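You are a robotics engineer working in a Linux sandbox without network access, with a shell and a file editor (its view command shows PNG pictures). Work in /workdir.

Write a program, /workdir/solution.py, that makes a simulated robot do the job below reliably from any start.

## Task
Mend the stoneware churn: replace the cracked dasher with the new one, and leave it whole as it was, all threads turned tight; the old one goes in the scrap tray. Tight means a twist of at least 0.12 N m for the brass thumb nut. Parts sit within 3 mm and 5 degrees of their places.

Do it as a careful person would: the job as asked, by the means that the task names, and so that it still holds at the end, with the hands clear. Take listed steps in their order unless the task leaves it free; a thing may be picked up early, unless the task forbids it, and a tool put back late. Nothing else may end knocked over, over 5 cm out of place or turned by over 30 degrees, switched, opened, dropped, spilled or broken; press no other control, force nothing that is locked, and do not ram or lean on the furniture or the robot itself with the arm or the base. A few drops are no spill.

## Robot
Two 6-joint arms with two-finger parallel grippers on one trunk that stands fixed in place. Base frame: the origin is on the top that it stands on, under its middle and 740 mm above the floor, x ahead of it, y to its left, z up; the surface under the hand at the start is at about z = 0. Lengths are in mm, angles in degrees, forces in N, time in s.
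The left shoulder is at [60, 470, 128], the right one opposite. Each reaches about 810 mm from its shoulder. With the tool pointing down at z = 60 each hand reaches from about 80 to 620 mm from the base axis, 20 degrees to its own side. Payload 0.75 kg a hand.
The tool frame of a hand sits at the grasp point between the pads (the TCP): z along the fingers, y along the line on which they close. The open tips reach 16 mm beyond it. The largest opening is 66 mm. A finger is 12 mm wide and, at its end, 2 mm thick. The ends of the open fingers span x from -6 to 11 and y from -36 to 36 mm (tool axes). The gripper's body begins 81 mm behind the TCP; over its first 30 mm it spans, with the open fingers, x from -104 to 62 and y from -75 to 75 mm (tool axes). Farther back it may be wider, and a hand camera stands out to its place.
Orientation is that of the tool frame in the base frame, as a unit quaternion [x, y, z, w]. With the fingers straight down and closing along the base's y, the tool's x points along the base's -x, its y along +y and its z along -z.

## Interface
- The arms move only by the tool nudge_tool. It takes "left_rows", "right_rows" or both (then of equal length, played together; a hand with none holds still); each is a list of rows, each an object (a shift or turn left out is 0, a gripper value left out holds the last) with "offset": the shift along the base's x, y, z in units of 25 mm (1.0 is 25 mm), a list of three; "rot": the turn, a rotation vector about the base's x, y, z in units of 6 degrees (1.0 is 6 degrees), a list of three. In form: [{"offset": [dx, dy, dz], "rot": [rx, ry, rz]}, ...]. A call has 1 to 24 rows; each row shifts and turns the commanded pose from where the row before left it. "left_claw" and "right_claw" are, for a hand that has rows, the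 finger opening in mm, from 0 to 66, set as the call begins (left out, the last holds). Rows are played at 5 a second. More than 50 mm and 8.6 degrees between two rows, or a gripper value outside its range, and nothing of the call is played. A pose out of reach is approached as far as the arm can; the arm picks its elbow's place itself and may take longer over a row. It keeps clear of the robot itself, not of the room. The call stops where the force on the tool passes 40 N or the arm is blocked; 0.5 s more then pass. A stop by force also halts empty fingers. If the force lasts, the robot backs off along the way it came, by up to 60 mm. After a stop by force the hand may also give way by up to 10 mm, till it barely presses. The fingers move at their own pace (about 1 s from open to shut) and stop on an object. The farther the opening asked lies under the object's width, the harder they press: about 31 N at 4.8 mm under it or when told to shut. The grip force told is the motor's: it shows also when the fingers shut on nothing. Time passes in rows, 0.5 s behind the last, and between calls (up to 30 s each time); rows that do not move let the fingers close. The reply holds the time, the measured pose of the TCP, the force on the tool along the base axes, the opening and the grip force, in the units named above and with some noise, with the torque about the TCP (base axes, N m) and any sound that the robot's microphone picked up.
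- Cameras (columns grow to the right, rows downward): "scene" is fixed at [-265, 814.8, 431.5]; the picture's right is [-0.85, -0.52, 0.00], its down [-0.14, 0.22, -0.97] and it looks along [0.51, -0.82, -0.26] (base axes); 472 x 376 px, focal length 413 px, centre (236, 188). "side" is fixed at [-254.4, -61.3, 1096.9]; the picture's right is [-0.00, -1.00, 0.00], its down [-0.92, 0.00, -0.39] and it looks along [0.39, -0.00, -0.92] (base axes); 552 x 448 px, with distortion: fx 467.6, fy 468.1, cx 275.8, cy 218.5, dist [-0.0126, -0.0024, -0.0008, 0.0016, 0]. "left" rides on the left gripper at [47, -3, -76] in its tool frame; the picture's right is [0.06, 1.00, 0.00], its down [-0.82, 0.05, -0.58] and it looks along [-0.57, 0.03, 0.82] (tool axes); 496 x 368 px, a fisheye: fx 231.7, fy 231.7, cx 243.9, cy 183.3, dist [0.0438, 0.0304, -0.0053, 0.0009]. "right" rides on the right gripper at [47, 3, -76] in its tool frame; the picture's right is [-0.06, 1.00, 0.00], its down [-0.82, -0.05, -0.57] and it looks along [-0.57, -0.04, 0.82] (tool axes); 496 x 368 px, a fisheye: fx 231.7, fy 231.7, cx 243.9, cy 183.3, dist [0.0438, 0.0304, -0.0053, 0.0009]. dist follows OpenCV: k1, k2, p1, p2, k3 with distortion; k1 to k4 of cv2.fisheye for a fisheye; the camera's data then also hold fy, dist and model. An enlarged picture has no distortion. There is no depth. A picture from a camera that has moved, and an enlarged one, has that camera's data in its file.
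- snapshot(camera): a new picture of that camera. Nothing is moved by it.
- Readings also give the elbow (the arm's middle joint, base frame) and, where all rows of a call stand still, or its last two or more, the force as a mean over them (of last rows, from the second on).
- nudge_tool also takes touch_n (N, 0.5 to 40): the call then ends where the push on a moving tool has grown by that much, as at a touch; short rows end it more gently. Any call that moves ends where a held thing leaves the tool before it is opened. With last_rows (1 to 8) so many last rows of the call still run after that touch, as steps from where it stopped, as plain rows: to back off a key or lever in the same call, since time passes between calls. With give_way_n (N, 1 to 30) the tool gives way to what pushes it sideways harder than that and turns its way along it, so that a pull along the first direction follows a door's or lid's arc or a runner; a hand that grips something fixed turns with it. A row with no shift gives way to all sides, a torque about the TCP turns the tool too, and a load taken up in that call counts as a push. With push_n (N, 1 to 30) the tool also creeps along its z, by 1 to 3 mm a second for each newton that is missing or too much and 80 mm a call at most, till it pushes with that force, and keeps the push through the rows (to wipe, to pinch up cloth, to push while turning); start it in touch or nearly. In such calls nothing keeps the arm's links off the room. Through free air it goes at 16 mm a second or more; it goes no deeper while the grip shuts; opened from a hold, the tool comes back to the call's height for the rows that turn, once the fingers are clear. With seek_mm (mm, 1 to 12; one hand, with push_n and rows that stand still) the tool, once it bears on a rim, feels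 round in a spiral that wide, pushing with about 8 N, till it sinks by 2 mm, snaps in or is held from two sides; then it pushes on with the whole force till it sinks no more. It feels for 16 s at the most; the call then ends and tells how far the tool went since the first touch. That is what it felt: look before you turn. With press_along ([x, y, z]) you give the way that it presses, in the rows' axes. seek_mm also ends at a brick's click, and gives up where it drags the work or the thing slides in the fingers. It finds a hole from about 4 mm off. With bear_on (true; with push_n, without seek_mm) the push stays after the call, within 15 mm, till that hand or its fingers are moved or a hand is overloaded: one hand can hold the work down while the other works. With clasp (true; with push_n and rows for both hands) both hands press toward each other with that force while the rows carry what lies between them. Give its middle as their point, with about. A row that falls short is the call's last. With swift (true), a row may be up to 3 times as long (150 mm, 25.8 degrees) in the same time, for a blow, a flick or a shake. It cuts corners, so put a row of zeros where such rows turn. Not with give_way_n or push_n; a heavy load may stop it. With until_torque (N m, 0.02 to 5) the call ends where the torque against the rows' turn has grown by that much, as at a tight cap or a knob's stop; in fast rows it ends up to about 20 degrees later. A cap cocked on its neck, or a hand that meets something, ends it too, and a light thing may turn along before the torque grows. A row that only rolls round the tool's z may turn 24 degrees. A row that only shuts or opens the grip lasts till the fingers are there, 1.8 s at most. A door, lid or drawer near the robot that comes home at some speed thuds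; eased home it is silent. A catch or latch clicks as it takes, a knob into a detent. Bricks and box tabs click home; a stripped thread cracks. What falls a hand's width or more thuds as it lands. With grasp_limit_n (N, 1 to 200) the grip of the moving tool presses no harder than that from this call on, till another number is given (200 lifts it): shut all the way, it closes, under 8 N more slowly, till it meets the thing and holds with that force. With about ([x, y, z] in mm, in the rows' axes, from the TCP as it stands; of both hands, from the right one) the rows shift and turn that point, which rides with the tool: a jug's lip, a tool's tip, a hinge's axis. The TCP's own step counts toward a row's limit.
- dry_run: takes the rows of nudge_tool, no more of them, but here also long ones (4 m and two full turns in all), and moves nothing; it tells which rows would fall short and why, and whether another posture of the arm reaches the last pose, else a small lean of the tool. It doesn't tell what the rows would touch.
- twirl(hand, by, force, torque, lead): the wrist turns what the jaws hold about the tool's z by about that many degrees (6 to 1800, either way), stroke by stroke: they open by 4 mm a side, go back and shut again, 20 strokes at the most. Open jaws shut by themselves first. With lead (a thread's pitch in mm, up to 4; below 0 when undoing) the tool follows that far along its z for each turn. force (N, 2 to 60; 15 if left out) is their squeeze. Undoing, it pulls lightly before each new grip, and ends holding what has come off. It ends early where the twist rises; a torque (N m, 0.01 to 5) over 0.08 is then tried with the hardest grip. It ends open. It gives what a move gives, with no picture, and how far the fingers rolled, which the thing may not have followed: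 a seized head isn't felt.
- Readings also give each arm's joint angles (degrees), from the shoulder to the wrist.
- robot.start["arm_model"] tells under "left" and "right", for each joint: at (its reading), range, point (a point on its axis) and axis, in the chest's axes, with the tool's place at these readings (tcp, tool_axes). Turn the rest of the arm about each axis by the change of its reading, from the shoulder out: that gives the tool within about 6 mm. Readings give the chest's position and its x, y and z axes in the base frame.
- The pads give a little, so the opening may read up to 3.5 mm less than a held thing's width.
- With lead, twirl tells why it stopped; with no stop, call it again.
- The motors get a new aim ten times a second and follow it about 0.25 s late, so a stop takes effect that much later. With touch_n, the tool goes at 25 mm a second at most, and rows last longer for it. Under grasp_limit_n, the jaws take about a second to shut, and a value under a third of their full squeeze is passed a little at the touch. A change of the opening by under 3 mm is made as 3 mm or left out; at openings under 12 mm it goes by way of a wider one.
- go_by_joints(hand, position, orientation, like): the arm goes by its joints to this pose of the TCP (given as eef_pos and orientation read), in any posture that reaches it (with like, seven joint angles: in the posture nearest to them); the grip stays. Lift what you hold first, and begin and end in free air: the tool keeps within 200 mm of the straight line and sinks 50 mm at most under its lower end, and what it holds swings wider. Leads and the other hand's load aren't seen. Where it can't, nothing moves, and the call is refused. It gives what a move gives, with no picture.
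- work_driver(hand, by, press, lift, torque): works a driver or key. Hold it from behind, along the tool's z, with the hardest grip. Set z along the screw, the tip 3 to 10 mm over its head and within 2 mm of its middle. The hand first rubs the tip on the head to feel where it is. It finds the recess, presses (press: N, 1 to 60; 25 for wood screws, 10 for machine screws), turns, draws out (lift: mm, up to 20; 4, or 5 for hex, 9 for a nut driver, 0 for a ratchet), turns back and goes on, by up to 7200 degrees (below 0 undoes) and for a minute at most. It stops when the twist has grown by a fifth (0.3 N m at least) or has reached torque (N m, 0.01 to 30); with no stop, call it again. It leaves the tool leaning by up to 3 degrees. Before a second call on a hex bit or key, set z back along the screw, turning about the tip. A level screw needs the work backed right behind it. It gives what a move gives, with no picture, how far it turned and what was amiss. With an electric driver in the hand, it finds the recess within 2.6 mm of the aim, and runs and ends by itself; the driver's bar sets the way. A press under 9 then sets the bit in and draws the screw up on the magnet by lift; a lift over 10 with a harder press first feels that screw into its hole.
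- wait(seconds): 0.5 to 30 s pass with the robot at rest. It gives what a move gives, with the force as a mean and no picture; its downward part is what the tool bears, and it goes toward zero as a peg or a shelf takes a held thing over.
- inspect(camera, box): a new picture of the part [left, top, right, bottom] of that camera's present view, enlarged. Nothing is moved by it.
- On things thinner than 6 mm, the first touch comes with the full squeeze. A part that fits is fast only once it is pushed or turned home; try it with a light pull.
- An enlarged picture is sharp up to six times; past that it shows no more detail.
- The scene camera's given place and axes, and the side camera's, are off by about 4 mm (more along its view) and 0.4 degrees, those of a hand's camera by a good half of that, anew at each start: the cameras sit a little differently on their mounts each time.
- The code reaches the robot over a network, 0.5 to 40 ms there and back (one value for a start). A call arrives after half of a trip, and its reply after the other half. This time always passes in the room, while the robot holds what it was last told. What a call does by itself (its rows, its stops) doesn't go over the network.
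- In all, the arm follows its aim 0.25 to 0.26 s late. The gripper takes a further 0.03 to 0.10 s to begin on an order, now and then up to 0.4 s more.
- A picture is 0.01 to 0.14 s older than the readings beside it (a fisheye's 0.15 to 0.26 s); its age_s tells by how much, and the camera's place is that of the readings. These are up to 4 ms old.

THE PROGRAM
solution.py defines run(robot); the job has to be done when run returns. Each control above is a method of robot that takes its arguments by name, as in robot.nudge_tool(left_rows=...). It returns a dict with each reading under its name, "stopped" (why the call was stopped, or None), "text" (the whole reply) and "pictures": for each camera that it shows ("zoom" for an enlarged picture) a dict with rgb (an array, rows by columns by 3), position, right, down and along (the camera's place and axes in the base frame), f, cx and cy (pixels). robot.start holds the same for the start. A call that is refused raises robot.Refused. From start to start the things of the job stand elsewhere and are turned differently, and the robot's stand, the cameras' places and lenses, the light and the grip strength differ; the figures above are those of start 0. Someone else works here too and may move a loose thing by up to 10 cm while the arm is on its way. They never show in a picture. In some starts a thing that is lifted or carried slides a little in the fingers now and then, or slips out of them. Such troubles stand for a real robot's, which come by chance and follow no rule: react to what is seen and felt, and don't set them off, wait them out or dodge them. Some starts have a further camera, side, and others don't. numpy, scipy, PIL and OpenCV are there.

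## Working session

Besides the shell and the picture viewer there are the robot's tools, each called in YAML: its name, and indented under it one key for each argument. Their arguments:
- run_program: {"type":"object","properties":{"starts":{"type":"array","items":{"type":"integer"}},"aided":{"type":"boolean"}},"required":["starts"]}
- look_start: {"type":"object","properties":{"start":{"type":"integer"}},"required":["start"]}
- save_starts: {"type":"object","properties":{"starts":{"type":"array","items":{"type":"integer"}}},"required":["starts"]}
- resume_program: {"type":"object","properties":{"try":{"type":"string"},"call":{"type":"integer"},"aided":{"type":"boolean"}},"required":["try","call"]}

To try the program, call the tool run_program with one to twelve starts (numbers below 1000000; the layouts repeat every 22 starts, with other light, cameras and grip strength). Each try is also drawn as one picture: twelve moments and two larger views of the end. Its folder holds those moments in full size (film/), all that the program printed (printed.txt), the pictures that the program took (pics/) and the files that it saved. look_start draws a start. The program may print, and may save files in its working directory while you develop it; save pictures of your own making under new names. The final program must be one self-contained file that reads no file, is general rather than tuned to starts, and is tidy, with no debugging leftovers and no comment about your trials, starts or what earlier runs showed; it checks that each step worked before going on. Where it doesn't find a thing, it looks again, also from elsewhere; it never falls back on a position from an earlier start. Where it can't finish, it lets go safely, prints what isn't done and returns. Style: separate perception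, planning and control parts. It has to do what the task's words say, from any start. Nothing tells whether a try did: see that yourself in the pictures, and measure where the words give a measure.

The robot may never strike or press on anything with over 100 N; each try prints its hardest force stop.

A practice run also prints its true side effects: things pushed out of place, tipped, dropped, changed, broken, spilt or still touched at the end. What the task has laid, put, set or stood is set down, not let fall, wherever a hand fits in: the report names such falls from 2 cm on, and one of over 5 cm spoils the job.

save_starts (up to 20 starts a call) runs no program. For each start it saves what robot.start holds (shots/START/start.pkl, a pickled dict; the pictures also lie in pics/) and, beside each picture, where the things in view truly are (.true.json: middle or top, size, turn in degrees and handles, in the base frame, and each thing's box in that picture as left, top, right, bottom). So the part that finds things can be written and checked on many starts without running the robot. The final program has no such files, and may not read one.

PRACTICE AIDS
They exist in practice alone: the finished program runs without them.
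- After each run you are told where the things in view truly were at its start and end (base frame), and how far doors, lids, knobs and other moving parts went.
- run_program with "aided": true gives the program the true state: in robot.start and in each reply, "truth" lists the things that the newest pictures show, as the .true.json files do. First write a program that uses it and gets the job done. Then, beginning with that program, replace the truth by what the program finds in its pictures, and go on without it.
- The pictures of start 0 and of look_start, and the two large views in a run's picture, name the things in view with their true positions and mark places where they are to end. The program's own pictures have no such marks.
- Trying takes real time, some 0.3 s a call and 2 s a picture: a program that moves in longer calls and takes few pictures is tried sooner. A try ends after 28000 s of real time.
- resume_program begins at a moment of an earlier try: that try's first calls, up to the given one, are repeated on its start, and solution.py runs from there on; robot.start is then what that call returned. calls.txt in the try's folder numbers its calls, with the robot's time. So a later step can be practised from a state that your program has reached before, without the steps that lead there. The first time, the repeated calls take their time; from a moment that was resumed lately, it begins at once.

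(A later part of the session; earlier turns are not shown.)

```bash
cd /workdir/dev; cat src/25_parts.py src/30_estimate.py
```

```text
# ============================================================================
# Perception: what the things look like. Each has its origin on its axis, at its foot.
# ============================================================================

def fingers(opening):
    shape = Shape()
    for side in (-1, 1):
        inner, root = opening / 2, opening / 2 + 3.5
        tip = [(x, side * y, 16) for x, y in rect(-1.85, 8.2, inner, inner + 1.6)]
        knuckle = [(x, side * y, -20) for x, y in rect(-14.8, 15.2, root, root + 14.4)]
        shape.wedge(tip, knuckle, [6, 1, 6, 0], [16, 0, 16, 0])
    return shape


def finger_shadow(opening):
    """The fingers with a margin, as things that hide others."""
    shape = Shape()
    for side in (-1, 1):
        inner = opening / 2 - 1.5
        tip = [(x, side * y, 17.5) for x, y in rect(-3.5, 9.5, inner, inner + 5)]
        shape.wedge(tip, [(x, side * y, -60) for x, y in rect(-31, 25, inner, inner + 38)])
        shape.prism(rect(-25, 22, *sorted(side * (inner + np.array([22, 75])))), -75, -38, along=0, up=0)
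    return shape


def crock_shape():
    """The board, the crock and the rod in it."""
    shape = Shape().lathe([(0, 15), (65.3, 15), (65.3, 105), (63.5, 106), (58, 106), (57, 105), (57, 25)],
                          count=60, rungs=0, weights=[0, 1, 1, 1, 1])
    shape.solids = []
    for k in range(12):
        shape.add(Shape().prism(rect(57.5, 62.5, -15.4, 15.4), 15, 104.5, along=0, up=0), upright(yaw=30 * k))
    shape.prism(rect(-90, 90, -80, 80), 0, 15.1, along=16, up=0, bottom=0)
    return shape.lathe([(0, 30), (4, 30), (4, 141.5)], rungs=6)


def stud_shape():
    return (Shape().lathe([(0, -12), (4, -12), (4, -0.4), (3, 0)], count=12, weights=[1, 0])
            .lathe([(0, 0), (3, 0), (3, 10), (2.1, 11), (0, 11)], count=12, rungs=6, weights=[0, 1, 1]))


def dasher_head():
    return Shape().prism(hexagon(17), 99, 111, along=5, bottom=0).lathe([(9, 111), (4.5, 111), (4.5, 100)], count=16)


def dasher_shape():
    shape = dasher_head().lathe([(0, 0), (10, 0), (10, 99), (8, 99)], count=24, rungs=8, weights=[0, 1])
    for k in range(4):
        shape.add(Shape().prism(rect(10, 50, -2.5, 2.5), 0, 60, along=[6, 1, 6, 0], up=[0, 6, 6, 0]), upright(yaw=90 * k))
    return shape


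def lid_shape():
    return (Shape().lathe([(0, 6), (66, 6), (66, 14.9), (62.9, 17.9), (23, 17.9)], count=72, rungs=0)
            .lathe([(30, 17.9), (23, 17.9), (23, 27), (22, 28), (12, 28), (12, 0)], count=32, rungs=0, weights=[0.5, 1, 1, 1]))


def crank_shape():
    return (Shape().lathe([(0, 0), (17, 0), (17, 12), (8, 12)], count=36, rungs=3).hole(hexagon(18), 12)
            .prism(rect(14, 65.5, -6.7, 6.7), 0.8, 7.2, along=[8, 2, 8, 0], up=0)
            .lathe([(0, 8.4), (8.9, 8.4), (8.9, 40), (7.4, 42), (0, 42)], at=(56, 0), count=16, rungs=5, weights=[0.5, 1, 1]))


def nut_shape():
    return (Shape().lathe([(0, 0), (13.1, 0), (13.1, 11)], count=24, rungs=2, weights=[0.3])
            .lathe([(12.5, 11), (12.5, 12), (3.35, 12), (3.35, 0)], count=32, rungs=0, weights=[1, 0.5]))


def tray_shape():
    shape = Shape()
    for k, (out, side) in enumerate([(85, 75), (75, 85)] * 2):
        wall = Shape().prism(rect(out - 3, out, -side, side), 2, 35, along=[0, 12, 0, 12], up=0, bottom=0.3)
        shape.add(wall, upright(yaw=90 * k))
    return shape


def leaflet_shape():
    near, far = ([(x, -97, 0), (x, -1, 265), (x, 1, 265), (x, 97, 0)] for x in (-210, 210))
    return Shape().wedge(near, far, [16, 0, 16, 0], [30, 30, 0, 30]).wedge(far, near, [16, 0, 16, 0])


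def robot_shape():
    """The mast, and the feet of both arms."""
    shape = Shape().lathe([(0, 0), (48, 0), (48, 70)], rungs=0)
    shape.wedge(at_height(rect(-35, 30, -28, 28), 60), at_height(rect(-230, -150, -28, 28), 600))
    for y in (-470, 470):
        shape.lathe([(0, 0), (105, 0), (105, 25)], at=(60, y), rungs=0).lathe([(0, 0), (65, 0), (65, 150)], at=(60, y), rungs=0)
        shape.prism(rect(-140, 60, y - 55, y + 55), 0, 80, along=0, up=0)
    return shape


def patch(outline, z, inner=0.0):
    """Points that fill an outline round the origin."""
    return at_height(np.vstack([outline * share for share in np.linspace(inner, 1, 4)]), z)


def border(x, y):
    """Points along a rectangle of these half sizes."""
    corners = rect(-x, x, -y, y)
    return np.vstack([a + spread(12) * (b - a) for a, b in zip(corners, np.roll(corners, -1, 0))])


@dataclass(eq=False)
class Kind:
    shape: Shape
    half: tuple           # half its length and width; a width of 0 stands for a circle
    period: float         # the turn after which it looks about the same; 0 if round
    marks: list           # colours, and level patches of points where they show
    seat: float = 0.0     # height of its foot in the churn
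    entry: float = 0.0    # height of its foot where it begins to go over what holds it there
    grip: float = 0.0     # height of the grasp point over its foot
    width: float = 0.0    # between the fingers
    opening: float = 0.0
    aside: float = 2.0    # of its axis along the tool's x, where the pads are wider
    top: Shape = None     # what shows of it in the churn, if not all

    def grasp(self, T, axes):
        """The tool pose with these axes that has the part between its pads."""
        return frame(apply(T, self.grip * UP), axes) @ frame((-self.aside, 0, 0))

    @property
    def radius(self):
        return norm(self.half)

    def distance(self, T, points):
        """How far points on the table lie from the footprint."""
        local = (points - T[:2, 3]) @ T[:2, :2]
        return norm(np.maximum(np.abs(local) - self.half, 0)) if self.half[1] else norm(local) - self.radius


def dasher_kind(colour):
    cross = np.vstack([ring(r, 4) for r in range(10, 50, 5)])
    marks = [("not green", at_height(cross, z)) for z in (10, 50)] + [(colour, patch(ring(6, 4), z)) for z in (45, 85)]
    return Kind(dasher_shape(), (51, 0), 90, marks + [("green", at_height(ring(62, 24), 0))],
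                seat=30, entry=153, grip=86, width=20, opening=42, top=dasher_head())


KINDS = {
    "churn": Kind(crock_shape(), (90, 80), 180, [
        ("wood", patch(border(85, 75), 15, 0.9)), ("not green", patch(ring(60, 24), 106)),
        ("green", at_height(border(100, 90), 0))]),
    "tray": Kind(tray_shape(), (85, 75), 180, [
        ("grey", patch(border(72, 62), 4)), ("not green", patch(border(80, 70), 35, 0.9)),
        ("green", at_height(border(95, 85), 0))]),
    "leaflet": Kind(leaflet_shape(), (210, 97), 180, [
        *[("not green", patch(border(203, 92 - 0.36 * z), z, 0.7)) for z in (0, 100, 200)],
        ("green", at_height(border(222, 109), 0))]),
    "new dasher": dasher_kind("wood"),
    "old dasher": dasher_kind("not green"),
    "lid": Kind(lid_shape(), (66, 0), 0, [("wood", patch(ring(60, 24), 18)), ("green", at_height(ring(76, 24), 0))],
                seat=100, entry=153, grip=36.5, width=46, opening=64),
    "crank": Kind(crank_shape(), (66, 0), 360, [
        ("red", patch(ring(14, 12), 12, 0.8)), ("red", at_height(np.c_[np.arange(20, 46, 3), np.zeros(9)], 7)),
        ("green", at_height(border(52, 26) + (25, 0), 0))], seat=129, entry=141, grip=20, width=34, opening=50),
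    "nut": Kind(nut_shape(), (14, 0), 0, [("wood", patch(ring(9, 8), 12, 0.5)), ("green", at_height(ring(24, 16), 0))],
                seat=142, entry=153, grip=19, width=26, opening=40, aside=0.5),
    "stud": Kind(stud_shape(), (4, 0), 0, [], seat=142),
}
ROBOT = robot_shape()
# ============================================================================
# Perception: where the hands and the things truly are
# ============================================================================

class Linkage:
    """The joints of one arm, found in closed form from the pose of its tool."""

    def __init__(self, start, hand):
        model = start["arm_model"][hand]
        chest = frame(start["chest position"], np.array(start["chest axes"], float).T)
        points = apply(chest, list(model["point"]) + [model["tcp"]])
        self.shoulder = points[1]
        self.upper, self.fore, self.hand = norm(np.diff(points[1::2], axis=0))

    def wrist(self, T):
        return T[:3, 3] - self.hand * T[:3, 2]

    def joints(self, T):
        """A point on each joint's axis, and the axes."""
        wrist = self.wrist(T)
        span = wrist - self.shoulder
        length = min(norm(span), self.upper + self.fore - 1)
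        across = unit(np.cross(UP, span))
        along = (length ** 2 + self.upper ** 2 - self.fore ** 2) / (2 * length)
        elbow = self.shoulder + along * unit(span) + np.sqrt(self.upper ** 2 - along ** 2) * np.cross(unit(span), across)
        fore = unit(wrist - elbow)
        return ([self.shoulder, self.shoulder, elbow, wrist, wrist, wrist],
                [UP, across, across, fore, unit(np.cross(fore, T[:3, 2])), T[:3, 2]])

    def angles(self, T):
        """The angles of the joints, each from some zero."""
        points, (_, across, _, fore, hinge, along) = self.joints(T)
        upper = points[2] - points[1]
        turns = (((0, 1, 0), across, UP), (UP, upper, across), (upper, fore, across),
                 (across, hinge, fore), (fore, along, hinge), (hinge, T[:3, 1], along))
        return np.degrees([np.arctan2(np.cross(a, b) @ axis, np.dot(a, b)) for a, b, axis in turns])

    def slack(self, T):
        """The middle and half the width of the range by which an order may lead each joint without moving it."""
        out = norm((self.wrist(T) - self.shoulder)[:2])
        return np.array([[0, (185 - out) / 220, -0.25, 0, 0, 0], [0.25, 0.2 + out / 420, 0.45, 0.3, 0.4, 0]])

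    def strain(self, T):
        """How awkward a pose is for the arm; infinite if it is out of range. The sag takes up some reach."""
        span = self.wrist(T) - self.shoulder
        stretch = norm(span + 18 * UP) / (self.upper + self.fore)
        if stretch > 0.985 or norm(span) < 190 or norm(span[:2]) < 125:
            return np.inf
        _, (_, across, _, fore, hinge, along) = self.joints(T)
        pitch, twist, roll = np.degrees(np.arccos(np.clip([fore @ along, across @ hinge, hinge @ T[:3, 1]], -1, 1)))
        if not 24 < pitch < 120 or twist > 75 or roll > 163:
            return np.inf
        return max(stretch - 0.9, 0) * 12 + twist / 60 + (roll / 180) ** 2

    def bent(self, T, offsets):
        """Where the tool is if the joints are off their readings by these angles."""
        result = np.eye(4)
        for point, axis, offset in zip(*self.joints(T), offsets):
            axes = turn(axis * offset)
            result = result @ frame(point - axes @ point, axes)
        return result @ T


class World:
    """A Kalman filter over the errors of both arms and the poses of the things that stand about.

    Each arm has six joint offsets, a shift of its readings, and the pose of its camera on the tool.
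    Each thing has a pose. All are kept as changes to a reference.
    """
    ARM_DOUBT = [1.5, 1.5, 1.5, 2.0, 2.0, 4.0, 1.0, 1.0, 1.0]
    MOUNT_DOUBT = [0.25, 0.25, 0.4, 0.1, 0.1, 0.1]

    def __init__(self, start):
        self.links = {hand: Linkage(start, hand) for hand in HANDS}
        self.state, self.doubt = np.zeros(0), np.zeros((0, 0))
        self.slots, self.reference = {}, {}

    def enter(self, name, reference, deviations):
        """Add an entry to the filter, or begin it anew."""
        if name not in self.slots:
            self.slots[name] = np.arange(len(deviations)) + len(self.state)
            self.state = np.pad(self.state, (0, len(deviations)))
            self.doubt = np.pad(self.doubt, (0, len(deviations)))
        slot = self.slots[name]
        self.reference[name], self.state[slot] = reference, 0
        self.doubt[slot, :] = self.doubt[:, slot] = 0
        self.doubt[slot, slot] = np.square(deviations)

    def enter_arm(self, hand, mount):
        self.enter(hand, None, self.ARM_DOUBT)
        self.enter(hand + " camera", mount, self.MOUNT_DOUBT)

    def pose(self, name, state=None):
        return self.reference[name] @ exp6((self.state if state is None else state)[self.slots[name]])

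    def tool(self, hand, reading, state=None):
        """The true pose of a tool whose pose is read."""
        errors = (self.state if state is None else state)[self.slots[hand]]
        return frame(errors[6:]) @ self.links[hand].bent(reading, errors[:6])

    def reading_at(self, hand, goal):
        """The pose that is read when the tool truly is at the goal."""
        reading = goal
        for _ in range(4):
            reading = reading @ inv(self.tool(hand, reading)) @ goal
        return reading

    def camera(self, hand, reading, state=None):
        return self.tool(hand, reading, state) @ self.pose(hand + " camera", state)

    def expect(self, hand, reading, name):
        """The pose of a thing in a hand's camera, and its derivative by the state."""
        def relative(state):
            return inv(self.camera(hand, reading, state)) @ self.pose(name, state)

        T = relative(self.state)
        slopes = np.zeros((6, len(self.state)))
        for i in np.concatenate([self.slots[key] for key in (hand, hand + " camera", name)]):
            state = self.state.copy()
            state[i] += SMALL_STEP
            slopes[:, i] = log6(inv(T) @ relative(state)) / SMALL_STEP
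        return T, slopes

    def loosen(self, name, deviations):
        slot = self.slots[name][:len(deviations)]
        self.doubt[slot, slot] += np.square(deviations)

    def learn(self, sight, name, shape, fit, period):
        """Move towards a fit that was made with a loose guess, unless it can't be true."""
        guess, slopes = self.expect(sight.hand, sight.reading, name)
        change = log6(inv(guess) @ nearest_turn(fit.pose, guess, period))
        weight = np.linalg.inv(slopes @ self.doubt @ slopes.T + fit.doubt + model_doubt(shape, guess))
        plausible = change @ weight @ change < 40
        if plausible:
            self.state = self.state + self.doubt @ slopes.T @ weight @ change
        return plausible

    def observe(self, sight, name, shape, blockers):
        """Fit a thing where it is expected and, if its outline matches, learn from it."""
        saved = self.state.copy()
        for final in (False, True):
            guess, slopes = self.expect(sight.hand, sight.reading, name)
            doubt = slopes @ self.doubt @ slopes.T + model_doubt(shape, guess)
            fit = sight.view.fit(shape, guess, doubt, blockers)
            change = log6(inv(guess) @ fit.pose)
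            gain = self.doubt @ slopes.T @ np.linalg.inv(doubt)
            self.state = self.state + gain @ change
            if fit.good and (final or norm(change) < 2):
                self.doubt = self.doubt - gain @ (doubt - fit.doubt) @ gain.T
                return fit
        self.state = saved
        return fit


def model_doubt(shape, T):
    """What the filter leaves unexplained in a pose: most along the line of sight, and for small things."""
    points = shape.edges[:, :3]
    middle, size = points.mean(0), np.sqrt(points.var(0).sum())
    sight = inv(T)[:3, 3] - middle
    doubt = covariance([0.15] * 3, [0.04 + 3 / size] * 3)
    doubt[:3, :3] += np.outer(sight, sight) * (0.1 / size) ** 2
    lever = np.eye(6)
    lever[:3, 3:] = np.radians(np.cross(np.eye(3), middle))
    return lever @ doubt @ lever.T
```

```bash
cd /workdir/dev; cat src/40_scene.py src/50_plan.py
```

```text
# ============================================================================
# Perception: finding the things, and keeping track of them
# ============================================================================

CELL = 5.0
GRID = np.stack(np.meshgrid(np.arange(-400, 720, CELL), np.arange(-750, 755, CELL), indexing="ij"), -1)


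class Sight(NamedTuple):
    """A picture from a hand's camera, with the readings of that hand."""
    hand: str
    reading: np.ndarray
    opening: float
    view: View


class Scene:
    """Where all things are. A thing stands on the table, and is in the filter, or rides on the churn or in a hand."""

    def __init__(self, world):
        self.world = world
        self.standing = []
        self.riding = {}    # name: carrier, and pose on it
        self.readings = {}  # the newest of each hand
        self.room = self.table = None

    def pose(self, name):
        if name in HANDS:
            return self.world.tool(name, self.readings[name])
        if name in self.riding:
            carrier, offset = self.riding[name]
            return self.pose(carrier) @ offset
        return self.world.pose(name)

    def carrier(self, name):
        return self.riding.get(name, (None,))[0]

    def held(self, hand):
        return next((name for name in self.riding if self.carrier(name) == hand), None)

    def names(self):
        return self.standing + [name for name in self.riding if self.carrier(name) in (*HANDS, *self.standing)]

    def forget(self, name):
        self.riding.pop(name, None)
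        self.standing = [other for other in self.standing if other != name]

    def stand(self, name, T, doubt):
        """Note a thing as standing level at about this pose."""
        self.forget(name)
        self.standing.append(name)
        spin = doubt if KINDS[name].period else 0.01
        self.world.enter(name, upright(*T[:3, 3], yaw_of(T)), [doubt, doubt, 0.2, 0.1, 0.1, spin])

    def ride(self, name, carrier, offset):
        self.forget(name)
        self.riding[name] = (carrier, offset)

    def shape(self, name):
        """The shape of a thing with those that ride on it."""
        shape = Shape().add(self.carrier(name) == "churn" and KINDS[name].top or KINDS[name].shape)
        for other, (carrier, offset) in self.riding.items():
            if carrier == name:
                shape.add(self.shape(other), offset)
        return shape

    def camera(self, sight):
        return self.world.camera(sight.hand, sight.reading)

    def relative(self, sight, name):
        """The pose of a thing in the camera's frame."""
        if self.carrier(name) == sight.hand:
            return inv(self.world.pose(sight.hand + " camera")) @ self.riding[name][1]
        return inv(self.camera(sight)) @ self.pose(name)

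    def blockers(self, sight, name):
        """What may hide a thing and its riders, in the camera's frame."""
        solids = finger_shadow(sight.opening).placed(inv(self.world.pose(sight.hand + " camera")))
        for other in self.names():
            if name not in (other, self.carrier(other)):
                solids += KINDS[other].shape.placed(self.relative(sight, other))
        return solids + ROBOT.placed(inv(self.camera(sight)))

    def showing(self, sight, name):
        """The points of a thing that should show, in the camera's frame, and their share of its outline."""
        T = self.relative(sight, name)
        points, _, _, seen = sight.view.visible(self.shape(name), T, self.blockers(sight, name))
        return apply(T, points), seen

    def observe(self, sight, name):
        """Check a standing thing in a picture; this also refines its pose and the errors of the arm."""
        self.world.loosen(sight.hand, [0.03] * 6)
        self.world.loosen(name, [0.3, 0.3, 0, 0, 0, 0.3 * bool(KINDS[name].period)])
        return self.world.observe(sight, name, self.shape(name), self.blockers(sight, name)).good

    def measure(self, sight, name, shift, height, tilt, turns=(0,)):
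        """Measure how a thing sits on its carrier, given how far it may be off."""
        shape, T, blockers = self.shape(name), self.relative(sight, name), self.blockers(sight, name)
        doubt = covariance(shift, shift, height, tilt, tilt, 5 if KINDS[name].period else 0.01)
        fit = max((sight.view.fit(shape, T @ upright(yaw=yaw), doubt, blockers) for yaw in turns), key=lambda f: f.match)
        if fit.match > 0.6:
            carrier, offset = self.riding[name]
            self.riding[name] = (carrier, offset @ inv(T) @ fit.pose)
        return fit.match > 0.6

    def evidence(self, sight, colours, colour, z):
        """A map of the table that tells where a colour shows at this height."""
        points = apply(inv(self.camera(sight)), np.dstack([GRID, np.full(GRID.shape[:2], z)]))
        pixels = np.where(points[..., 2:] > 0, sight.view.pixels(points), -9)
        return cv2.remap(colours[colour], pixels.astype(np.float32), None, cv2.INTER_LINEAR)

    def map_table(self, sights):
        """Note how far the table reaches, and how much bare room there is round each cell of it."""
        green = np.max([self.evidence(sight, sight.view.colours(), "green", 0) for sight in sights], 0) > 0.5
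        self.room = CELL * cv2.distanceTransform(np.uint8(green), cv2.DIST_L2, 5)
        low, high = np.percentile(GRID[self.room > 30], [0.3, 99.7], axis=0)
        self.table = ((GRID > low - 30) & (GRID < high + 30)).all(-1)

    def free_room(self, without=()):
        """For each cell, how far it lies from the robot's feet and from the things that stand about."""
        feet = np.abs(GRID) * (0, 1) + np.maximum(GRID, 60) * (1, 0)
        room = np.minimum(norm(GRID) - 48, np.where(GRID[..., 0] > -150, norm(feet - (60, 470)) - 100, 999))
        for name in self.standing:
            if name not in without:
                room = np.minimum(room, KINDS[name].distance(self.pose(name), GRID))
        return room

    def propose(self, sights, name, count):
        """The standing poses at which the colours of the pictures speak most for a thing."""
        kind, colours = KINDS[name], [sight.view.colours() for sight in sights]
        room = self.table * self.free_room((name, "tray") if name == "old dasher" else (name,))
        layers = []
        for colour, points in kind.marks:
            maps = np.array([self.evidence(*pair, colour, points[0, 2]) for pair in zip(sights, colours)])
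            if colour == "green":
                layers.append(np.where(room > 0, 2 * np.maximum(maps.max(0), 0), np.float32(1)))
            else:
                layers.append((room > 0) * maps.sum(0) / np.maximum(np.abs(maps).sum(0), 1))
        yaws = np.arange(0, max(kind.period, 1), 5 if name == "leaflet" else 10)
        scores = np.array([sum(gather(layer, apply(upright(yaw=yaw), points)) for layer, (_, points) in zip(layers, kind.marks))
                           for yaw in yaws])
        scores[:, room < 0.2 * kind.radius] = 0
        poses = []
        while len(poses) < count and scores.max() > 0.35 * (len(layers) + 1):
            k, i, j = np.unravel_index(scores.argmax(), scores.shape)
            poses.append(upright(*GRID[i, j], 0, yaws[k]))
            similar = np.abs(wrap(yaws - yaws[k], max(kind.period, 1))) < (50 if kind.period == 90 else 30)
            scores[similar[:, None, None] & (norm(GRID - GRID[i, j]) < 0.4 * kind.radius + 10)] = 0
        return poses

    def detect(self, sight, name):
        """The best fit of a thing standing anywhere in a picture, or None."""
        kind, shape, blockers = KINDS[name], self.shape(name), self.blockers(sight, name)
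        yaws = {90: range(0, 90, 15), 180: range(0, 360, 90)}.get(kind.period, (0,))
        doubt, fits = covariance(6, 6, 5, 1.7, 1.7, 6 if kind.period else 0.01), []
        for T in self.propose([sight], name, 3):
            for yaw in yaws:
                fit = sight.view.fit(shape, inv(self.camera(sight)) @ T @ upright(yaw=yaw), doubt, blockers)
                if fit.match > 0.45:
                    fits.append(sight.view.fit(shape, fit.pose, doubt / 4, blockers))
        return max([fit for fit in fits if fit.good and fit.seen > 0.45], key=lambda fit: fit.match, default=None)

    def find(self, sight, name):
        """Search a picture for a thing, wherever it stands, and note its pose."""
        fit = self.detect(sight, name)
        if fit is None:
            return False
        lesson = (sight, name, self.shape(name), fit, KINDS[name].period)
        if name not in self.standing or not self.world.learn(*lesson):
            T = self.camera(sight) @ fit.pose
            if name in self.standing:
                T = nearest_turn(T, self.pose(name), KINDS[name].period)
            self.stand(name, upright(*T[:2, 3], 0, yaw_of(T)), 50)
            self.world.learn(*lesson)
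        return self.observe(sight, name)

    def find_by_colour(self, sights, name):
        for T in self.propose(sights, name, 1):
            self.stand(name, T, 5)
            return True
        return False


def gather(layer, points):
    """For each cell of a map, the map's mean over some points round that cell."""
    cells = np.round(points[:, :2] / CELL).astype(int)
    half = np.abs(cells).max()
    kernel = np.zeros((2 * half + 1,) * 2, np.float32)
    np.add.at(kernel, tuple((cells + half).T), 1 / len(points))
    return cv2.filter2D(layer, -1, kernel, borderType=cv2.BORDER_CONSTANT)
# ============================================================================
# Planning
# ============================================================================

FLIP = np.diag([1.0, -1.0, -1.0])


def hand_axes(heading, lean=0.0):
    """The axes of a tool with its camera towards the heading, leaning its back that way by the given angle."""
    return turn((0, 0, heading)) @ turn((0, lean, 0)) @ FLIP


def polar(link, T):
    """A tool pose as seen from the shoulder: bearing, radius, height, the roll and two leans."""
    span = T[:3, 3] - link.shoulder
    swing = bearing(span)
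    angles = Rotation.from_matrix(turn((0, 0, -swing - 180)) @ T[:3, :3] @ FLIP).as_euler("ZYX", degrees=True)
    return np.r_[swing, norm(span[:2]), T[2, 3], angles]


def from_polar(link, p):
    axes = turn((0, 0, p[0] + 180)) @ Rotation.from_euler("ZYX", p[3:], degrees=True).as_matrix() @ FLIP
    return frame(np.r_[link.shoulder[:2] + ring(p[1], 1, p[0])[0], p[2]], axes)


def between(A, B, share):
    return frame(A[:3, 3] + share * (B[:3, 3] - A[:3, 3]), turn(share * turn_of(B[:3, :3] @ A[:3, :3].T)) @ A[:3, :3])


def line(A, B, step=25.0, swing=6.0):
    count = int(max(norm(B[:3, 3] - A[:3, 3]) / step, norm(turn_of(B[:3, :3] @ A[:3, :3].T)) / swing)) + 1
    return [between(A, B, (k + 1) / count) for k in range(count)]


def arc(link, A, B, step=30.0, swing=7.0):
    """Poses from A to B that swing round the shoulder and keep the wrist within its range."""
    a, b = polar(link, A), polar(link, B)
    d = b - a
    length = norm([np.radians(d[0]) * max(a[1], b[1]), d[1], d[2]])
    count = int(max(length / step, (abs(d[0] + d[3]) + norm(d[4:])) / swing)) + 1
    return [from_polar(link, a + d * (k + 1) / count) for k in range(count)]


def backed(T, distance):
    """A tool pose drawn back along the fingers."""
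    return T @ frame((0, 0, -distance))


def hand_points(opening):
    """Points on the body of the hand, and on its fingers."""
    palm = [(x, y, z) for x in np.linspace(-104, 66, 8) for y in np.linspace(-75, 75, 7) for z in (-78, -160)
            if abs(y) < 60 or -60 < x < 45]
    wrist = np.vstack([at_height(ring(45, 8), z) for z in (-200, -245)])
    depths = np.arange(-44, 17, 5)
    blades = [(x * np.interp(z, (-45, 16), (24, 6)), side * (opening / 2 + np.interp(z, (-45, -20, 16), (45, 18, 3))), z)
              for x, side, z in product((-1, 1), (-1, 1), depths)]
    return np.vstack([palm, wrist, [(70, -20, -66), (70, 20, -66)]]), np.array(blades)


class Planner:
    """Chooses hands, grasps, places, viewpoints and routes."""
    LEANS = (0, 10, 20, 30)
    ROOM = 12.0

    def __init__(self, scene):
        self.scene, self.links = scene, scene.world.links

    def inward(self, hand, T):
        """The heading from a place to the shoulder."""
        return bearing(self.links[hand].shoulder - T[:3, 3])

    def nearest_hand(self, T):
        return min(HANDS, key=lambda hand: norm((self.links[hand].shoulder - T[:3, 3])[:2]))

    def station(self, hand, swing=5.0, radius=270.0, lean=0.0, height=330.0):
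        """A pose above all things, swung towards the middle by an angle."""
        link = self.links[hand]
        return from_polar(link, [-swing * np.sign(link.shoulder[1]), radius, height, 0, lean, 0])

    def overlook(self, hand, T, shift=0.0):
        """A pose above all things, from which the surroundings of a place show clear of the fingers."""
        link = self.links[hand]
        swing, distance = polar(link, T)[:2]
        radius = np.clip(distance - 30, 220, 430)
        lean = np.clip((distance - radius - 30) / 8, -10, 25)
        return from_polar(link, [swing + np.degrees(shift / radius), radius, 310, 0, lean, 0])

    def obstacles(self, without=()):
        scene = self.scene
        return sum((KINDS[name].shape.placed(scene.pose(name)) for name in scene.names()
                    if scene.carrier(name) not in HANDS and not {name, scene.carrier(name)} & set(without)), ROBOT.solids)

    def clearance(self, hand, poses, opening):
        """How near the hand, with what it holds, comes to anything at these poses."""
        points, held = np.vstack(hand_points(opening)), self.scene.held(hand)
        if held:
            points = np.vstack([points, apply(self.scene.riding[held][1], KINDS[held].shape.edges[::3, :3])])
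        solids = self.obstacles()
        return min(depth_outside(apply(T, points), solids).min() for T in poses)

    def judge(self, hand, name, place, support):
        """A function that tells how awkward a tool pose is for taking or leaving a part at a place."""
        kind, link = KINDS[name], self.links[hand]
        body, blades = hand_points(kind.opening)
        for_body, for_blades = self.obstacles([name]), self.obstacles([name, support])
        lift = kind.entry + 14 - kind.seat if support == "churn" else 50

        def cost(T):
            strain = max(link.strain(T), link.strain(raised(T, lift)))
            if strain == np.inf:
                return strain
            room = min(depth_outside(apply(T, body), for_body).min(), depth_outside(apply(T, blades), for_blades).min())
            return strain + 10 / room if room > 6 else np.inf
        return cost

    def grasps(self, hand, name, place, support, lean):
        """The workable grasps of a part at a place, each with its cost, the best first."""
        if name == "crank":
            headings = [yaw_of(place) + turned for turned in (180, 160, 200, 0)]
        else:
            headings = self.inward(hand, place) + np.arange(-120, 121, 20)
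        cost = self.judge(hand, name, place, support)
        poses = [KINDS[name].grasp(place, hand_axes(heading, lean)) for heading in headings]
        extras = (0, 0.6, 0.6, 1.2) if name == "crank" else np.zeros(len(poses))
        return ranked((cost(T) + extra + lean / 15, T) for T, extra in zip(poses, extras))

    def placings(self, hand, name, offset, place, support):
        """The workable tool poses that bring a held part to a place, each with its cost, the best first."""
        cost = self.judge(hand, name, place, support)
        yaws = {"lid": (0,), "crank": (0, 180)}.get(name) if support == "churn" else None
        poses = [place @ upright(yaw=yaw) @ inv(offset) for yaw in yaws or range(0, 360, 15)]
        return ranked((cost(T), T) for T in poses)

    def transfer(self, name, source, target, hands=HANDS):
        """The best way to carry a part between two places, each a pose and a support: cost, hand and grasp."""
        options = []
        for hand in hands:
            for lean in self.LEANS:
                if min(options, default=[np.inf], key=first)[0] < lean / 15:
                    break
                for cost, T in self.grasps(hand, name, *source, lean)[:None if name in ("lid", "crank") else 1]:
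                    options += [(cost + more, hand, T) for more, _ in
                                self.placings(hand, name, inv(T) @ source[0], *target)[:1]]
        return min(options, default=None, key=first)

    def free_spots(self, name, margin):
        """Places on the bare table with room for a part, and that room."""
        room = np.minimum(self.scene.room, self.scene.free_room([name]))[::4, ::4] - KINDS[name].radius
        return GRID[::4, ::4][room > margin], room[room > margin]

    def parking(self, name, hand):
        """Where to keep a part for a while: handy, but out of the way. Room is left for larger parts to come."""
        taken = []
        larger = [other for other in ("lid", "crank") if name in ("nut", "crank") and self.scene.carrier(other) == "churn"]
        for part in [other for other in larger if other != name] + [name]:
            spots, room = self.free_spots(part, 10)
            for spot, radius in taken:
                room = np.minimum(room, norm(spots - spot) - radius - KINDS[part].radius)
            own, other = (norm(spots - self.links[h].shoulder[:2]) for h in sorted(HANDS, key=lambda h: h != hand))
            costs = (np.abs(own - 300) + np.maximum(680 - other, 0) + 0.5 * np.maximum(150 - spots[:, 0], 0)
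                     + 4 * np.maximum(65 - room, 0) + 0.4 * norm(spots - self.scene.pose("churn")[:2, 3]))
            for k in costs.argsort()[:60]:
                place = upright(*spots[k], 0, self.inward(hand, upright(*spots[k])) + 180)
                if room[k] > 10 and any(cost < 1.2 for cost, _ in self.grasps(hand, part, place, None, 0)):
                    taken.append((spots[k], KINDS[part].radius))
                    break
            else:
                raise Trouble(f"there is no room on the table for the {part}")
        return place

    def delivery(self, name, target):
        """The best way to bring a part, wherever it is, to a place: cost, hand and grasp; or None."""
        hand = self.scene.carrier(name)
        if hand not in HANDS:
            return self.transfer(name, (self.scene.pose(name), hand), target)
        return next(((cost, hand, None) for cost, _ in self.placings(hand, name, self.scene.riding[name][1], *target)), None)

    def relay(self, name, target):
        """A place on the table from which a part can go on to its target: cost, hand, grasp and that place; or None."""
        spots, room = self.free_spots(name, 12)
        farther = np.max([norm(spots - link.shoulder[:2]) for link in self.links.values()], 0)
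        options = []
        for k in (farther + 3 * np.maximum(35 - room, 0) + np.maximum(160 - norm(spots), 0)).argsort()[:12]:
            stop = (upright(*spots[k]), None)
            there, on = self.delivery(name, stop), self.transfer(name, stop, target, [self.nearest_hand(target[0])])
            if there and on:
                options.append((there[0] + on[0] + 15 / room[k], *there[1:], stop))
        return min(options, default=None, key=first)

    def next_leg(self, name, target):
        """The hand, the grasp and the place for the next leg of a part's way."""
        way = self.delivery(name, target)
        if way is None or way[0] > 2.5:
            relay = self.relay(name, target)
            if relay and (way is None or relay[0] + 0.5 < way[0]):
                return relay[1:]
        if way is None:
            raise Trouble(f"no hand can bring the {name} to its place")
        return way[1], way[2], target

    def viewpoint(self, sight, name, base):
        """Near a pose of the hand, the one from which a thing shows best."""
        hand, ahead = sight.hand, unit(base[:3, 0] * (1, 1, 0))
        options = []
        for back, side, up in product((0, 50, 110), (0, -170, 170), (0, 40)):
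            shift = back * ahead + side * np.cross(UP, ahead) + up * UP
            T = frame(shift) @ base
            if self.links[hand].strain(T) < np.inf and self.clearance(hand, [T], sight.opening) > self.ROOM - 2:
                seen = self.scene.showing(sight._replace(reading=self.scene.world.reading_at(hand, T)), name)[1]
                options.append((norm(shift) / 700 - min(seen, 0.75), T))
        return min(options, default=(0, base), key=first)[1]

    def route(self, hand, start, goal, opening):
        """Poses from start to goal that keep clear of everything, as low and short as can be."""
        link = self.links[hand]

        def lifted(T, height, radius):
            p = polar(link, T)
            p[1:3] = min(p[1], radius), max(p[2], height)
            while p[1] > 250 and norm(link.wrist(from_polar(link, p)) - link.shoulder) > 0.96 * (link.upper + link.fore):
                p[1] -= 10
            return from_polar(link, p)

        needed = min(self.ROOM + 8, self.clearance(hand, [start, goal], opening) - 3)
        top, best = max(start[2, 3], goal[2, 3]), (-np.inf, None)
        for rise, radius in product((None, 0, 40, 80, 130, 200, 280), (999, 330, 250)):
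            stops = [start, goal] if rise is None else [start, lifted(start, top + rise, radius), lifted(goal, top + rise, radius), goal]
            poses = [T for A, B in zip(stops, stops[1:]) if norm(log6(inv(A) @ B)) > 1 for T in arc(link, A, B)] or [goal]
            room = self.clearance(hand, poses, opening)
            if room >= needed:
                return poses
            best = max(best, (room, poses), key=first)
        if best[0] < min(3, needed - 3):
            raise Trouble("there is no clear way for the hand")
        return best[1]


def first(option):
    return option[0]


def ranked(options):
    return sorted((option for option in options if option[0] < np.inf), key=first)
```

```bash
cd /workdir/dev; cat dbg.py tape.py rp.py replay.py mock.py build.py; cat ../tools/l.py; ls ../runs
```

```text
# ---- development logging ----
import pickle,traceback,functools,sys,time
WALL=open('wall.txt','w')
np.set_printoptions(precision=1,suppress=True,linewidth=250)
LOG=open('log.txt','w');DEPTH=[0];TRUTH={}
TN={'churn':'stoneware churn','tray':'scrap tray','new dasher':'new dasher','old dasher':'cracked dasher','lid':'wooden churn lid','crank':'red churn crank','nut':'brass thumb nut','leaflet':'leaflet'}
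def log(*a): print(TAPE.n,'%.1f %.1f'%(time.time()%1e5,time.process_time()),a[0],file=WALL,flush=True);print('%4d'%TAPE.n,' '*DEPTH[0],*a,file=LOG,flush=True)
def fm(x):
    if isinstance(x,np.ndarray) and x.shape==(4,4):return '<%s|%.0f t%.1f>'%(x[:3,3],yaw_of(x),min(tilt_of(x),180-tilt_of(x)))
    if isinstance(x,Arm):return x.hand
    if isinstance(x,Sight):return 'sight'
    if isinstance(x,(list,tuple)):return '('+','.join(fm(y) for y in x[:4])+')'
    if isinstance(x,float):return '%.2f'%x
    return str(x)
def tru(name):
    t=TRUTH.get(TN.get(name))
    return '' if not t else 'TRUE(%d) %s z%s yaw %s tilt %s'%(t['n'],t['centre'][:2],t['foot_top_z'],t['yaw'],t['tilt'])
def traced(cls,name):
    f=getattr(cls,name)
    @functools.wraps(f)
    def g(s,*a,**k):
        log('>',name,*[fm(x) for x in a]);DEPTH[0]+=1
        try:r=f(s,*a,**k)
        except Exception as e:
            DEPTH[0]-=1;log('!',name,repr(e));raise
        DEPTH[0]-=1
        if r is not None:log('<',name,fm(r))
        return r
    setattr(cls,name,g)
for n in list(vars(Job)):
    if not n.startswith('_') and callable(vars(Job)[n]) and not isinstance(vars(Job)[n],staticmethod) and n not in('use','churn_arm','spot','check','gauge','gauge_held','seat_pose','over_nut','nut_height','placing','target','feel','turn_nut'):traced(Job,n)
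_note=Arm.note
def note(s,reply):
    _note(s,reply)
    for t in reply.get('truth') or []:
        if 'centre' in t:TRUTH[t['name']]={**t,'n':TAPE.n}
Arm.note=note
_play=Arm.play
def play(s,rows,claw=None,**o):
    r=_play(s,rows,claw,**o);fr=sys._getframe(1);chain=[]
    while fr and len(chain)<3:
        if fr.f_code.co_name not in('follow','move','g'):chain.append(fr.f_code.co_name)
        fr=fr.f_back
    MSG[:]=['.',s.hand[0],chain[0],fm(s.pose),'F',np.round(s.force).astype(int),'Tz %.2f'%s.torque[2],'op %.1f'%s.opening,s.reply['stopped'] or '']
    if chain[0]!='step' or not r:log(*MSG)
    return r
MSG=[]
Arm.play=play
_step=Stroke.step
def step(st,goal,length):
    _step(st,goal,length);log('.',MSG[1],'s%.1f'%length,MSG[3],MSG[5],'gap %.1f %s lag %.1f push %.0f'%(st.gap(goal),st.miss(goal)[:2],st.lag,st.push))
Stroke.step=step
def draw(view,items,blockers=(),sc=2):
    im=cv2.resize(view.rgb,None,fx=sc,fy=sc,interpolation=cv2.INTER_CUBIC)
    for shape,T in items:
        P,tg,w,_=view.visible(shape,T,blockers)
        if not len(P):continue
        uv,n=view.project(T,P,tg);off,st=view.edges_near(uv,n,2)
        for q,o,s in zip(uv,off,st):
            cv2.circle(im,tuple(np.round(((q+.5)*sc-.5)*8).astype(int)),12,(0,255,255) if abs(o)<1 and s>5 else (255,0,255),-1,cv2.LINE_AA,3)
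    return im
FITS=[]
_fit=View.fit
def fit(s,*a,**k):
    r=_fit(s,*a,**k);FITS.append(r);return r
View.fit=fit
def watched(name):
    f=getattr(Scene,name)
    def g(s,sight,thing,*a):
        del FITS[:];old=s.pose(thing) if thing in s.names() else None
        r=f(s,sight,thing,*a);b=FITS[-1] if name=='observe' else max(FITS,key=lambda x:x.match,default=Fit(0,0,0,0))
        known=thing in s.names()
        log('#',name,thing,r,'m %.2f s %.2f'%(b.match,b.seen),fm(s.pose(thing)) if known else '','d %s'%log6(inv(old)@s.pose(thing)) if old is not None else '','off '+fm(s.riding[thing][1]) if name=='measure' else '',tru(thing))
        if known and os.environ.get('DRAW'):
            im=draw(sight.view,[(s.shape(thing),s.relative(sight,thing))],s.blockers(sight,thing));cv2.putText(im,'%d %s %s %.2f'%(TAPE.n,name,thing,b.match),(5,28),0,1,(255,255,0),2)
            cv2.imwrite('f%04d_%s_%s.jpg'%(TAPE.n,name,thing.replace(' ','')),im[:,:,::-1])
        return r
    setattr(Scene,name,g)
for n in('observe','measure','find'):watched(n)
_fbc=Scene.find_by_colour
def fbc(s,sights,name):
    r=_fbc(s,sights,name);log('# colour',name,r,fm(s.pose(name)) if r else '',tru(name));return r
Scene.find_by_colour=fbc
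_run0=run
def run(robot):
    try:_run0(robot)
    except Exception:
        log(traceback.format_exc());print(traceback.format_exc().strip().split('\n')[-1][-200:])
# ---- record / replay ----
import os,pickle,json
def _pack(r):
    r=dict(r)
    if r.get('pictures'): r['pictures']={k:{**p,'rgb':cv2.imencode('.png',np.ascontiguousarray(p['rgb']))[1]} for k,p in r['pictures'].items()}
    return r
def _unpack(r):
    r=dict(r)
    if r.get('pictures'): r['pictures']={k:{**p,'rgb':cv2.imdecode(p['rgb'],1)} for k,p in r['pictures'].items()}
    return r
def read_tape(path):
    out=[]
    with open(path,'rb') as f:
        while True:
            try: out.append(pickle.load(f))
            except EOFError: return out
class TapeEnd(BaseException): pass
class Tape:
    def __init__(s,robot,src=None,upto=None):
        s.robot=robot;s.old=[];s.n=0
        s.Refused=getattr(robot,'Refused',KeyError)
        if robot is not None and os.path.exists('/workdir/dev/resume.txt') and robot.start.get('t',1)>0.5:
            src,upto=open('/workdir/dev/resume.txt').read().split();upto=int(upto)
        if src: s.old=read_tape(f'/workdir/runs/{src}/tape.pkl')[:None if upto is None else upto+1]
        s.f=open('tape.pkl','wb') if robot is not None else None
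        s.start=_unpack(s.old[0][2]) if s.old else robot.start
        s.save('start',{},s.start)
    def save(s,name,kw,r):
        if s.f: pickle.dump((name,kw,_pack(r)),s.f);s.f.flush()
    def __getattr__(s,name):
        def call(**kw):
            s.n+=1
            if s.n<len(s.old):
                assert s.old[s.n][0]==name,(s.n,name,s.old[s.n][0])
                r=_unpack(s.old[s.n][2])
            elif s.robot is None: raise TapeEnd()
            else: r=getattr(s.robot,name)(**kw)
            s.save(name,kw,r)
            return r
        return call
_run=run
def run(robot):
    global TAPE
    TAPE=Tape(robot)
    _run(TAPE)
# load(run, upto) -> replays the run's own code offline and returns its globals and the job
import sys,os,shutil,types,gc,pickle
def load(run,upto=None,src=None,draw=False):
    shutil.rmtree('/tmp/rp',ignore_errors=True);os.makedirs('/tmp/rp');os.chdir('/tmp/rp')
    if draw:os.environ['DRAW']='1'
    m=types.ModuleType('sol');sys.modules['sol']=m;g=m.__dict__
    exec(compile(open(src or f'/workdir/runs/{run}/solution.py').read(),'solution.py','exec'),g)
    jobs=[];init=g['Job'].__init__
    def new(s,*a):jobs.append(s);init(s,*a)
    g['Job'].__init__=new
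    g['TAPE']=g['Tape'](None,run,upto)
    try:g['_run'](g['TAPE'])
    except g['TapeEnd']:pass
    return m,jobs[0]
def dump(job,path):
    sc=job.scene;w=sc.world
    pickle.dump(dict(scene={k:v for k,v in vars(sc).items() if k!='world'},world={k:v for k,v in vars(w).items() if k!='links'}),open(path,'wb'))
def restore(run,path):
    import core;from t_fric import tape
    d=pickle.load(open(path,'rb'));w=core.World(tape(run)[0][2]);vars(w).update(d['world']);sc=core.Scene(w);vars(sc).update(d['scene']);return sc,core.Planner(sc)
if __name__=='__main__':
    m,job=load(sys.argv[1],int(sys.argv[2]) if sys.argv[2:] else None);dump(job,'/tmp/state.pkl')
# replay.py RUN [upto]: replays a tape offline with the present sources (only valid while the calls are the same); draws the fits into /tmp/rp
import sys,os,glob,shutil
run=sys.argv[1];shutil.rmtree('/tmp/rp',ignore_errors=True);os.makedirs('/tmp/rp');os.chdir('/tmp/rp');os.environ['DRAW']='1'
src=open(f'/workdir/runs/{run}/solution.py' if os.environ.get('OLD') else '/workdir/solution.py').read();g={'__name__':'sol'}
import types;m=types.ModuleType('sol');sys.modules['sol']=m;g=m.__dict__
exec(compile(src,'solution.py','exec'),g)
g['TAPE']=g['Tape'](None,run,int(sys.argv[2]) if sys.argv[2:] else None)
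try:g['_run'](g['TAPE'])
except g['TapeEnd']:print('end of tape')
# mock.py layouts... : runs the job's logic on a crude arm with blind (always right) vision
import sys,pickle,time,traceback
import core
from core import *
from lay import tr
from t_fric import tape
from tape_lib import _unpack
np.set_printoptions(precision=1,suppress=True,linewidth=200)
START=_unpack(tape('012_start0')[0][2])
TN={'churn':'stoneware churn','tray':'scrap tray','new dasher':'new dasher','leaflet':'leaflet'}
class Mock:
    class Refused(Exception):pass
    def __init__(s):
        s.start=START;s.L={h:Linkage(START,h) for h in HANDS};s.t=0;s.n=0;s.pics=0
        s.q={h:frame(START[h+'_eef_pos'],Rotation.from_quat(START[h+'_orientation']).as_matrix()) for h in HANDS};s.C=dict(s.q);s.op={h:66. for h in HANDS};s.nut=0.;s.tz=0;s.fz=0
    def reply(s,stopped=None):
        s.n+=1;r={'stopped':stopped,'t':s.t}
        for h in HANDS:r.update({h+'_eef_pos':s.q[h][:3,3].tolist(),h+'_orientation':Rotation.from_matrix(s.q[h][:3,:3]).as_quat().tolist(),h+'_opening':s.op[h],h+'_force':[0,0,s.fz],h+'_wrist_torque':[0,0,s.tz],h+'_joint angles':[0]*7})
        return r
    def settle(s,h):
        L=s.L[h];m,w=L.slack(s.C[h]);e=wrap(L.angles(s.C[h])-L.angles(s.q[h]));s.q[h]=L.bent(s.C[h],-np.clip(e,m-w,m+w))
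    def go_by_joints(s,hand,position,orientation,like):
        s.C[hand]=frame(position,Rotation.from_quat(orientation).as_matrix());s.settle(hand);s.t+=1;return s.reply()
    def nudge_tool(s,**k):
        h='left' if 'left_rows' in k else 'right';rows=k[h+'_rows'];assert 1<=len(rows)<=24;sc=JOB.scene;s.t+=.5;stopped=None;s.fz=0
        if h+'_claw' in k:
            c=k[h+'_claw'];s.op[h]=c;s.tz=0
            if c<1:
                for n in sc.names():
                    if KINDS[n].width and norm(apply(sc.pose(n),KINDS[n].grip*UP)-s.q[h][:3,3])<5:s.op[h]=KINDS[n].width-.7
        for r in rows:
            o,w=25*np.array(r['offset']),6*np.array(r['rot']);assert norm(o)<=50 and (norm(w)<=8.6 or norm(w)<=24 and norm(np.cross(w,s.C[h][:3,2]))<.1),(o,w)
            a=polar(s.L[h],s.q[h])[3];s.C[h]=frame(s.C[h][:3,3]+o,turn(w)@s.C[h][:3,:3]);s.settle(h);s.t+=.2
            assert s.L[h].strain(s.q[h])<np.inf or abs(polar(s.L[h],s.q[h])[3])>150 or print('  strain',polar(s.L[h],s.q[h])) is None
            if abs(s.op[h]-25.3)<.1 and sc.carrier('nut')=='churn':
                s.nut=min(s.nut+(polar(s.L[h],s.q[h])[3]-a)/360,6);s.tz=max(0,-s.nut*360*.02)
                if s.tz>k.get('until_torque',9):stopped='torque';s.C[h]=s.q[h];break
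        n=sc.held(h)
        if n:
            P=s.q[h]@sc.riding[n][1];near=norm((P-sc.pose('churn'))[:2,3])<20
            floor=KINDS[n].seat+6*(n=='nut') if near else 4*(norm((P-sc.pose('tray'))[:2,3])<50)
            if P[2,3]<floor:s.q[h]=raised(s.q[h],floor-P[2,3]);s.fz=5+3*(floor-P[2,3])
        return s.reply(stopped)
def sight(s,name=None):
    s.robot.pics+=1;return Sight(s.hand,s.reading,s.opening,s.lens)
Arm.sight=sight
for n in('observe','measure','find','find_by_colour'):setattr(Scene,n,lambda *a,**k:True)
def survey(job):
    global JOB;JOB=job;sc=job.scene;t=tr(I);old=pickle.load(open(f'scenes/{I}.pkl','rb'))[0];sc.room,sc.table=old.room,old.table
    for n,k in TN.items():sc.stand(n,upright(*t[k]['centre'][:2],0,t[k]['yaw']) if k in t else old.pose(n),1)
    for n in('stud','old dasher','lid','crank','nut'):sc.ride(n,'churn',upright(z=KINDS[n].seat))
    for h,a in job.arms.items():a.travel(job.planner.station(h),claw=66)
Job.survey=survey
_th=Job.take_hold
def th(s,arm,name,g):
    p=polar(arm.link,g);OUT.append('%s:%s r%d/%d/%d'%(name.replace(' dasher',''),arm.hand[0],p[1],p[3],round(p[4])));return _th(s,arm,name,g)
Job.take_hold=th
if __name__=='__main__':
  for I in map(int,sys.argv[1:]):
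    m=Mock();t0=time.time();OUT=[]
    try:run(m)
    except Exception:print(traceback.format_exc()[-700:])
    print(I,'sim %.0fs calls %d pics %d cpu %.0fs'%(m.t,m.n,m.pics,time.time()-t0),*OUT,flush=True)
import sys,glob
# build.py [extra files...] -> /workdir/solution.py
parts=[open(f).read().strip('\n') for f in sorted(glob.glob('/workdir/dev/src/*.py'))]
parts+=[open(f).read().strip('\n') for f in sys.argv[1:]]
open('/workdir/solution.py','w').write('\n\n\n'.join(parts)+'\n')
open('/workdir/dev/core.py','w').write('\n\n\n'.join(open(f).read().strip('\n') for f in sorted(glob.glob('/workdir/dev/src/*.py')))+'\n')
#!/usr/bin/env python
# l.py RUN from to [filter-regex] : compact log view
import sys,re,glob
run=glob.glob('/workdir/runs/'+sys.argv[1]+'*')[0];a=int(sys.argv[2]) if sys.argv[2:] else 0;b=int(sys.argv[3]) if sys.argv[3:] else 9999;f=sys.argv[4] if sys.argv[4:] else '.'
for l in open(run+'/log.txt'):
    m=re.match(r' *(\d+) ',l)
    if not m or not a<=int(m[1])<=b or not re.search(f,l):continue
    l=re.sub(r' +',' ',l.strip()).replace('[ ','[').replace(' ]',']').replace('-0. ','0 ').replace('. ',' ').replace('.]',']').replace(' True','').replace('.0,',',').replace('.0]',']')
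    if not sys.argv[5:]:l=re.sub(r'TRUE.*','',l)
    print(l[:230])
003_start0
004_start0
005_start0
006_start0
006_start15
006_start9
007_start9
008_start9
009_start0
009_start9
010_start0
010_start9
011_start0
012_start0
012_start1
012_start10
012_start2
012_start3
012_start4
012_start5
012_start6
012_start7
012_start8
012_start9
013_start11
013_start12
013_start15
013_start16
013_start17
013_start18
013_start19
013_start20
013_start21
014_start4
015_start4
016_start0
016_start4
017_start0
017_start4
018_start4
019_start2
019_start4
```

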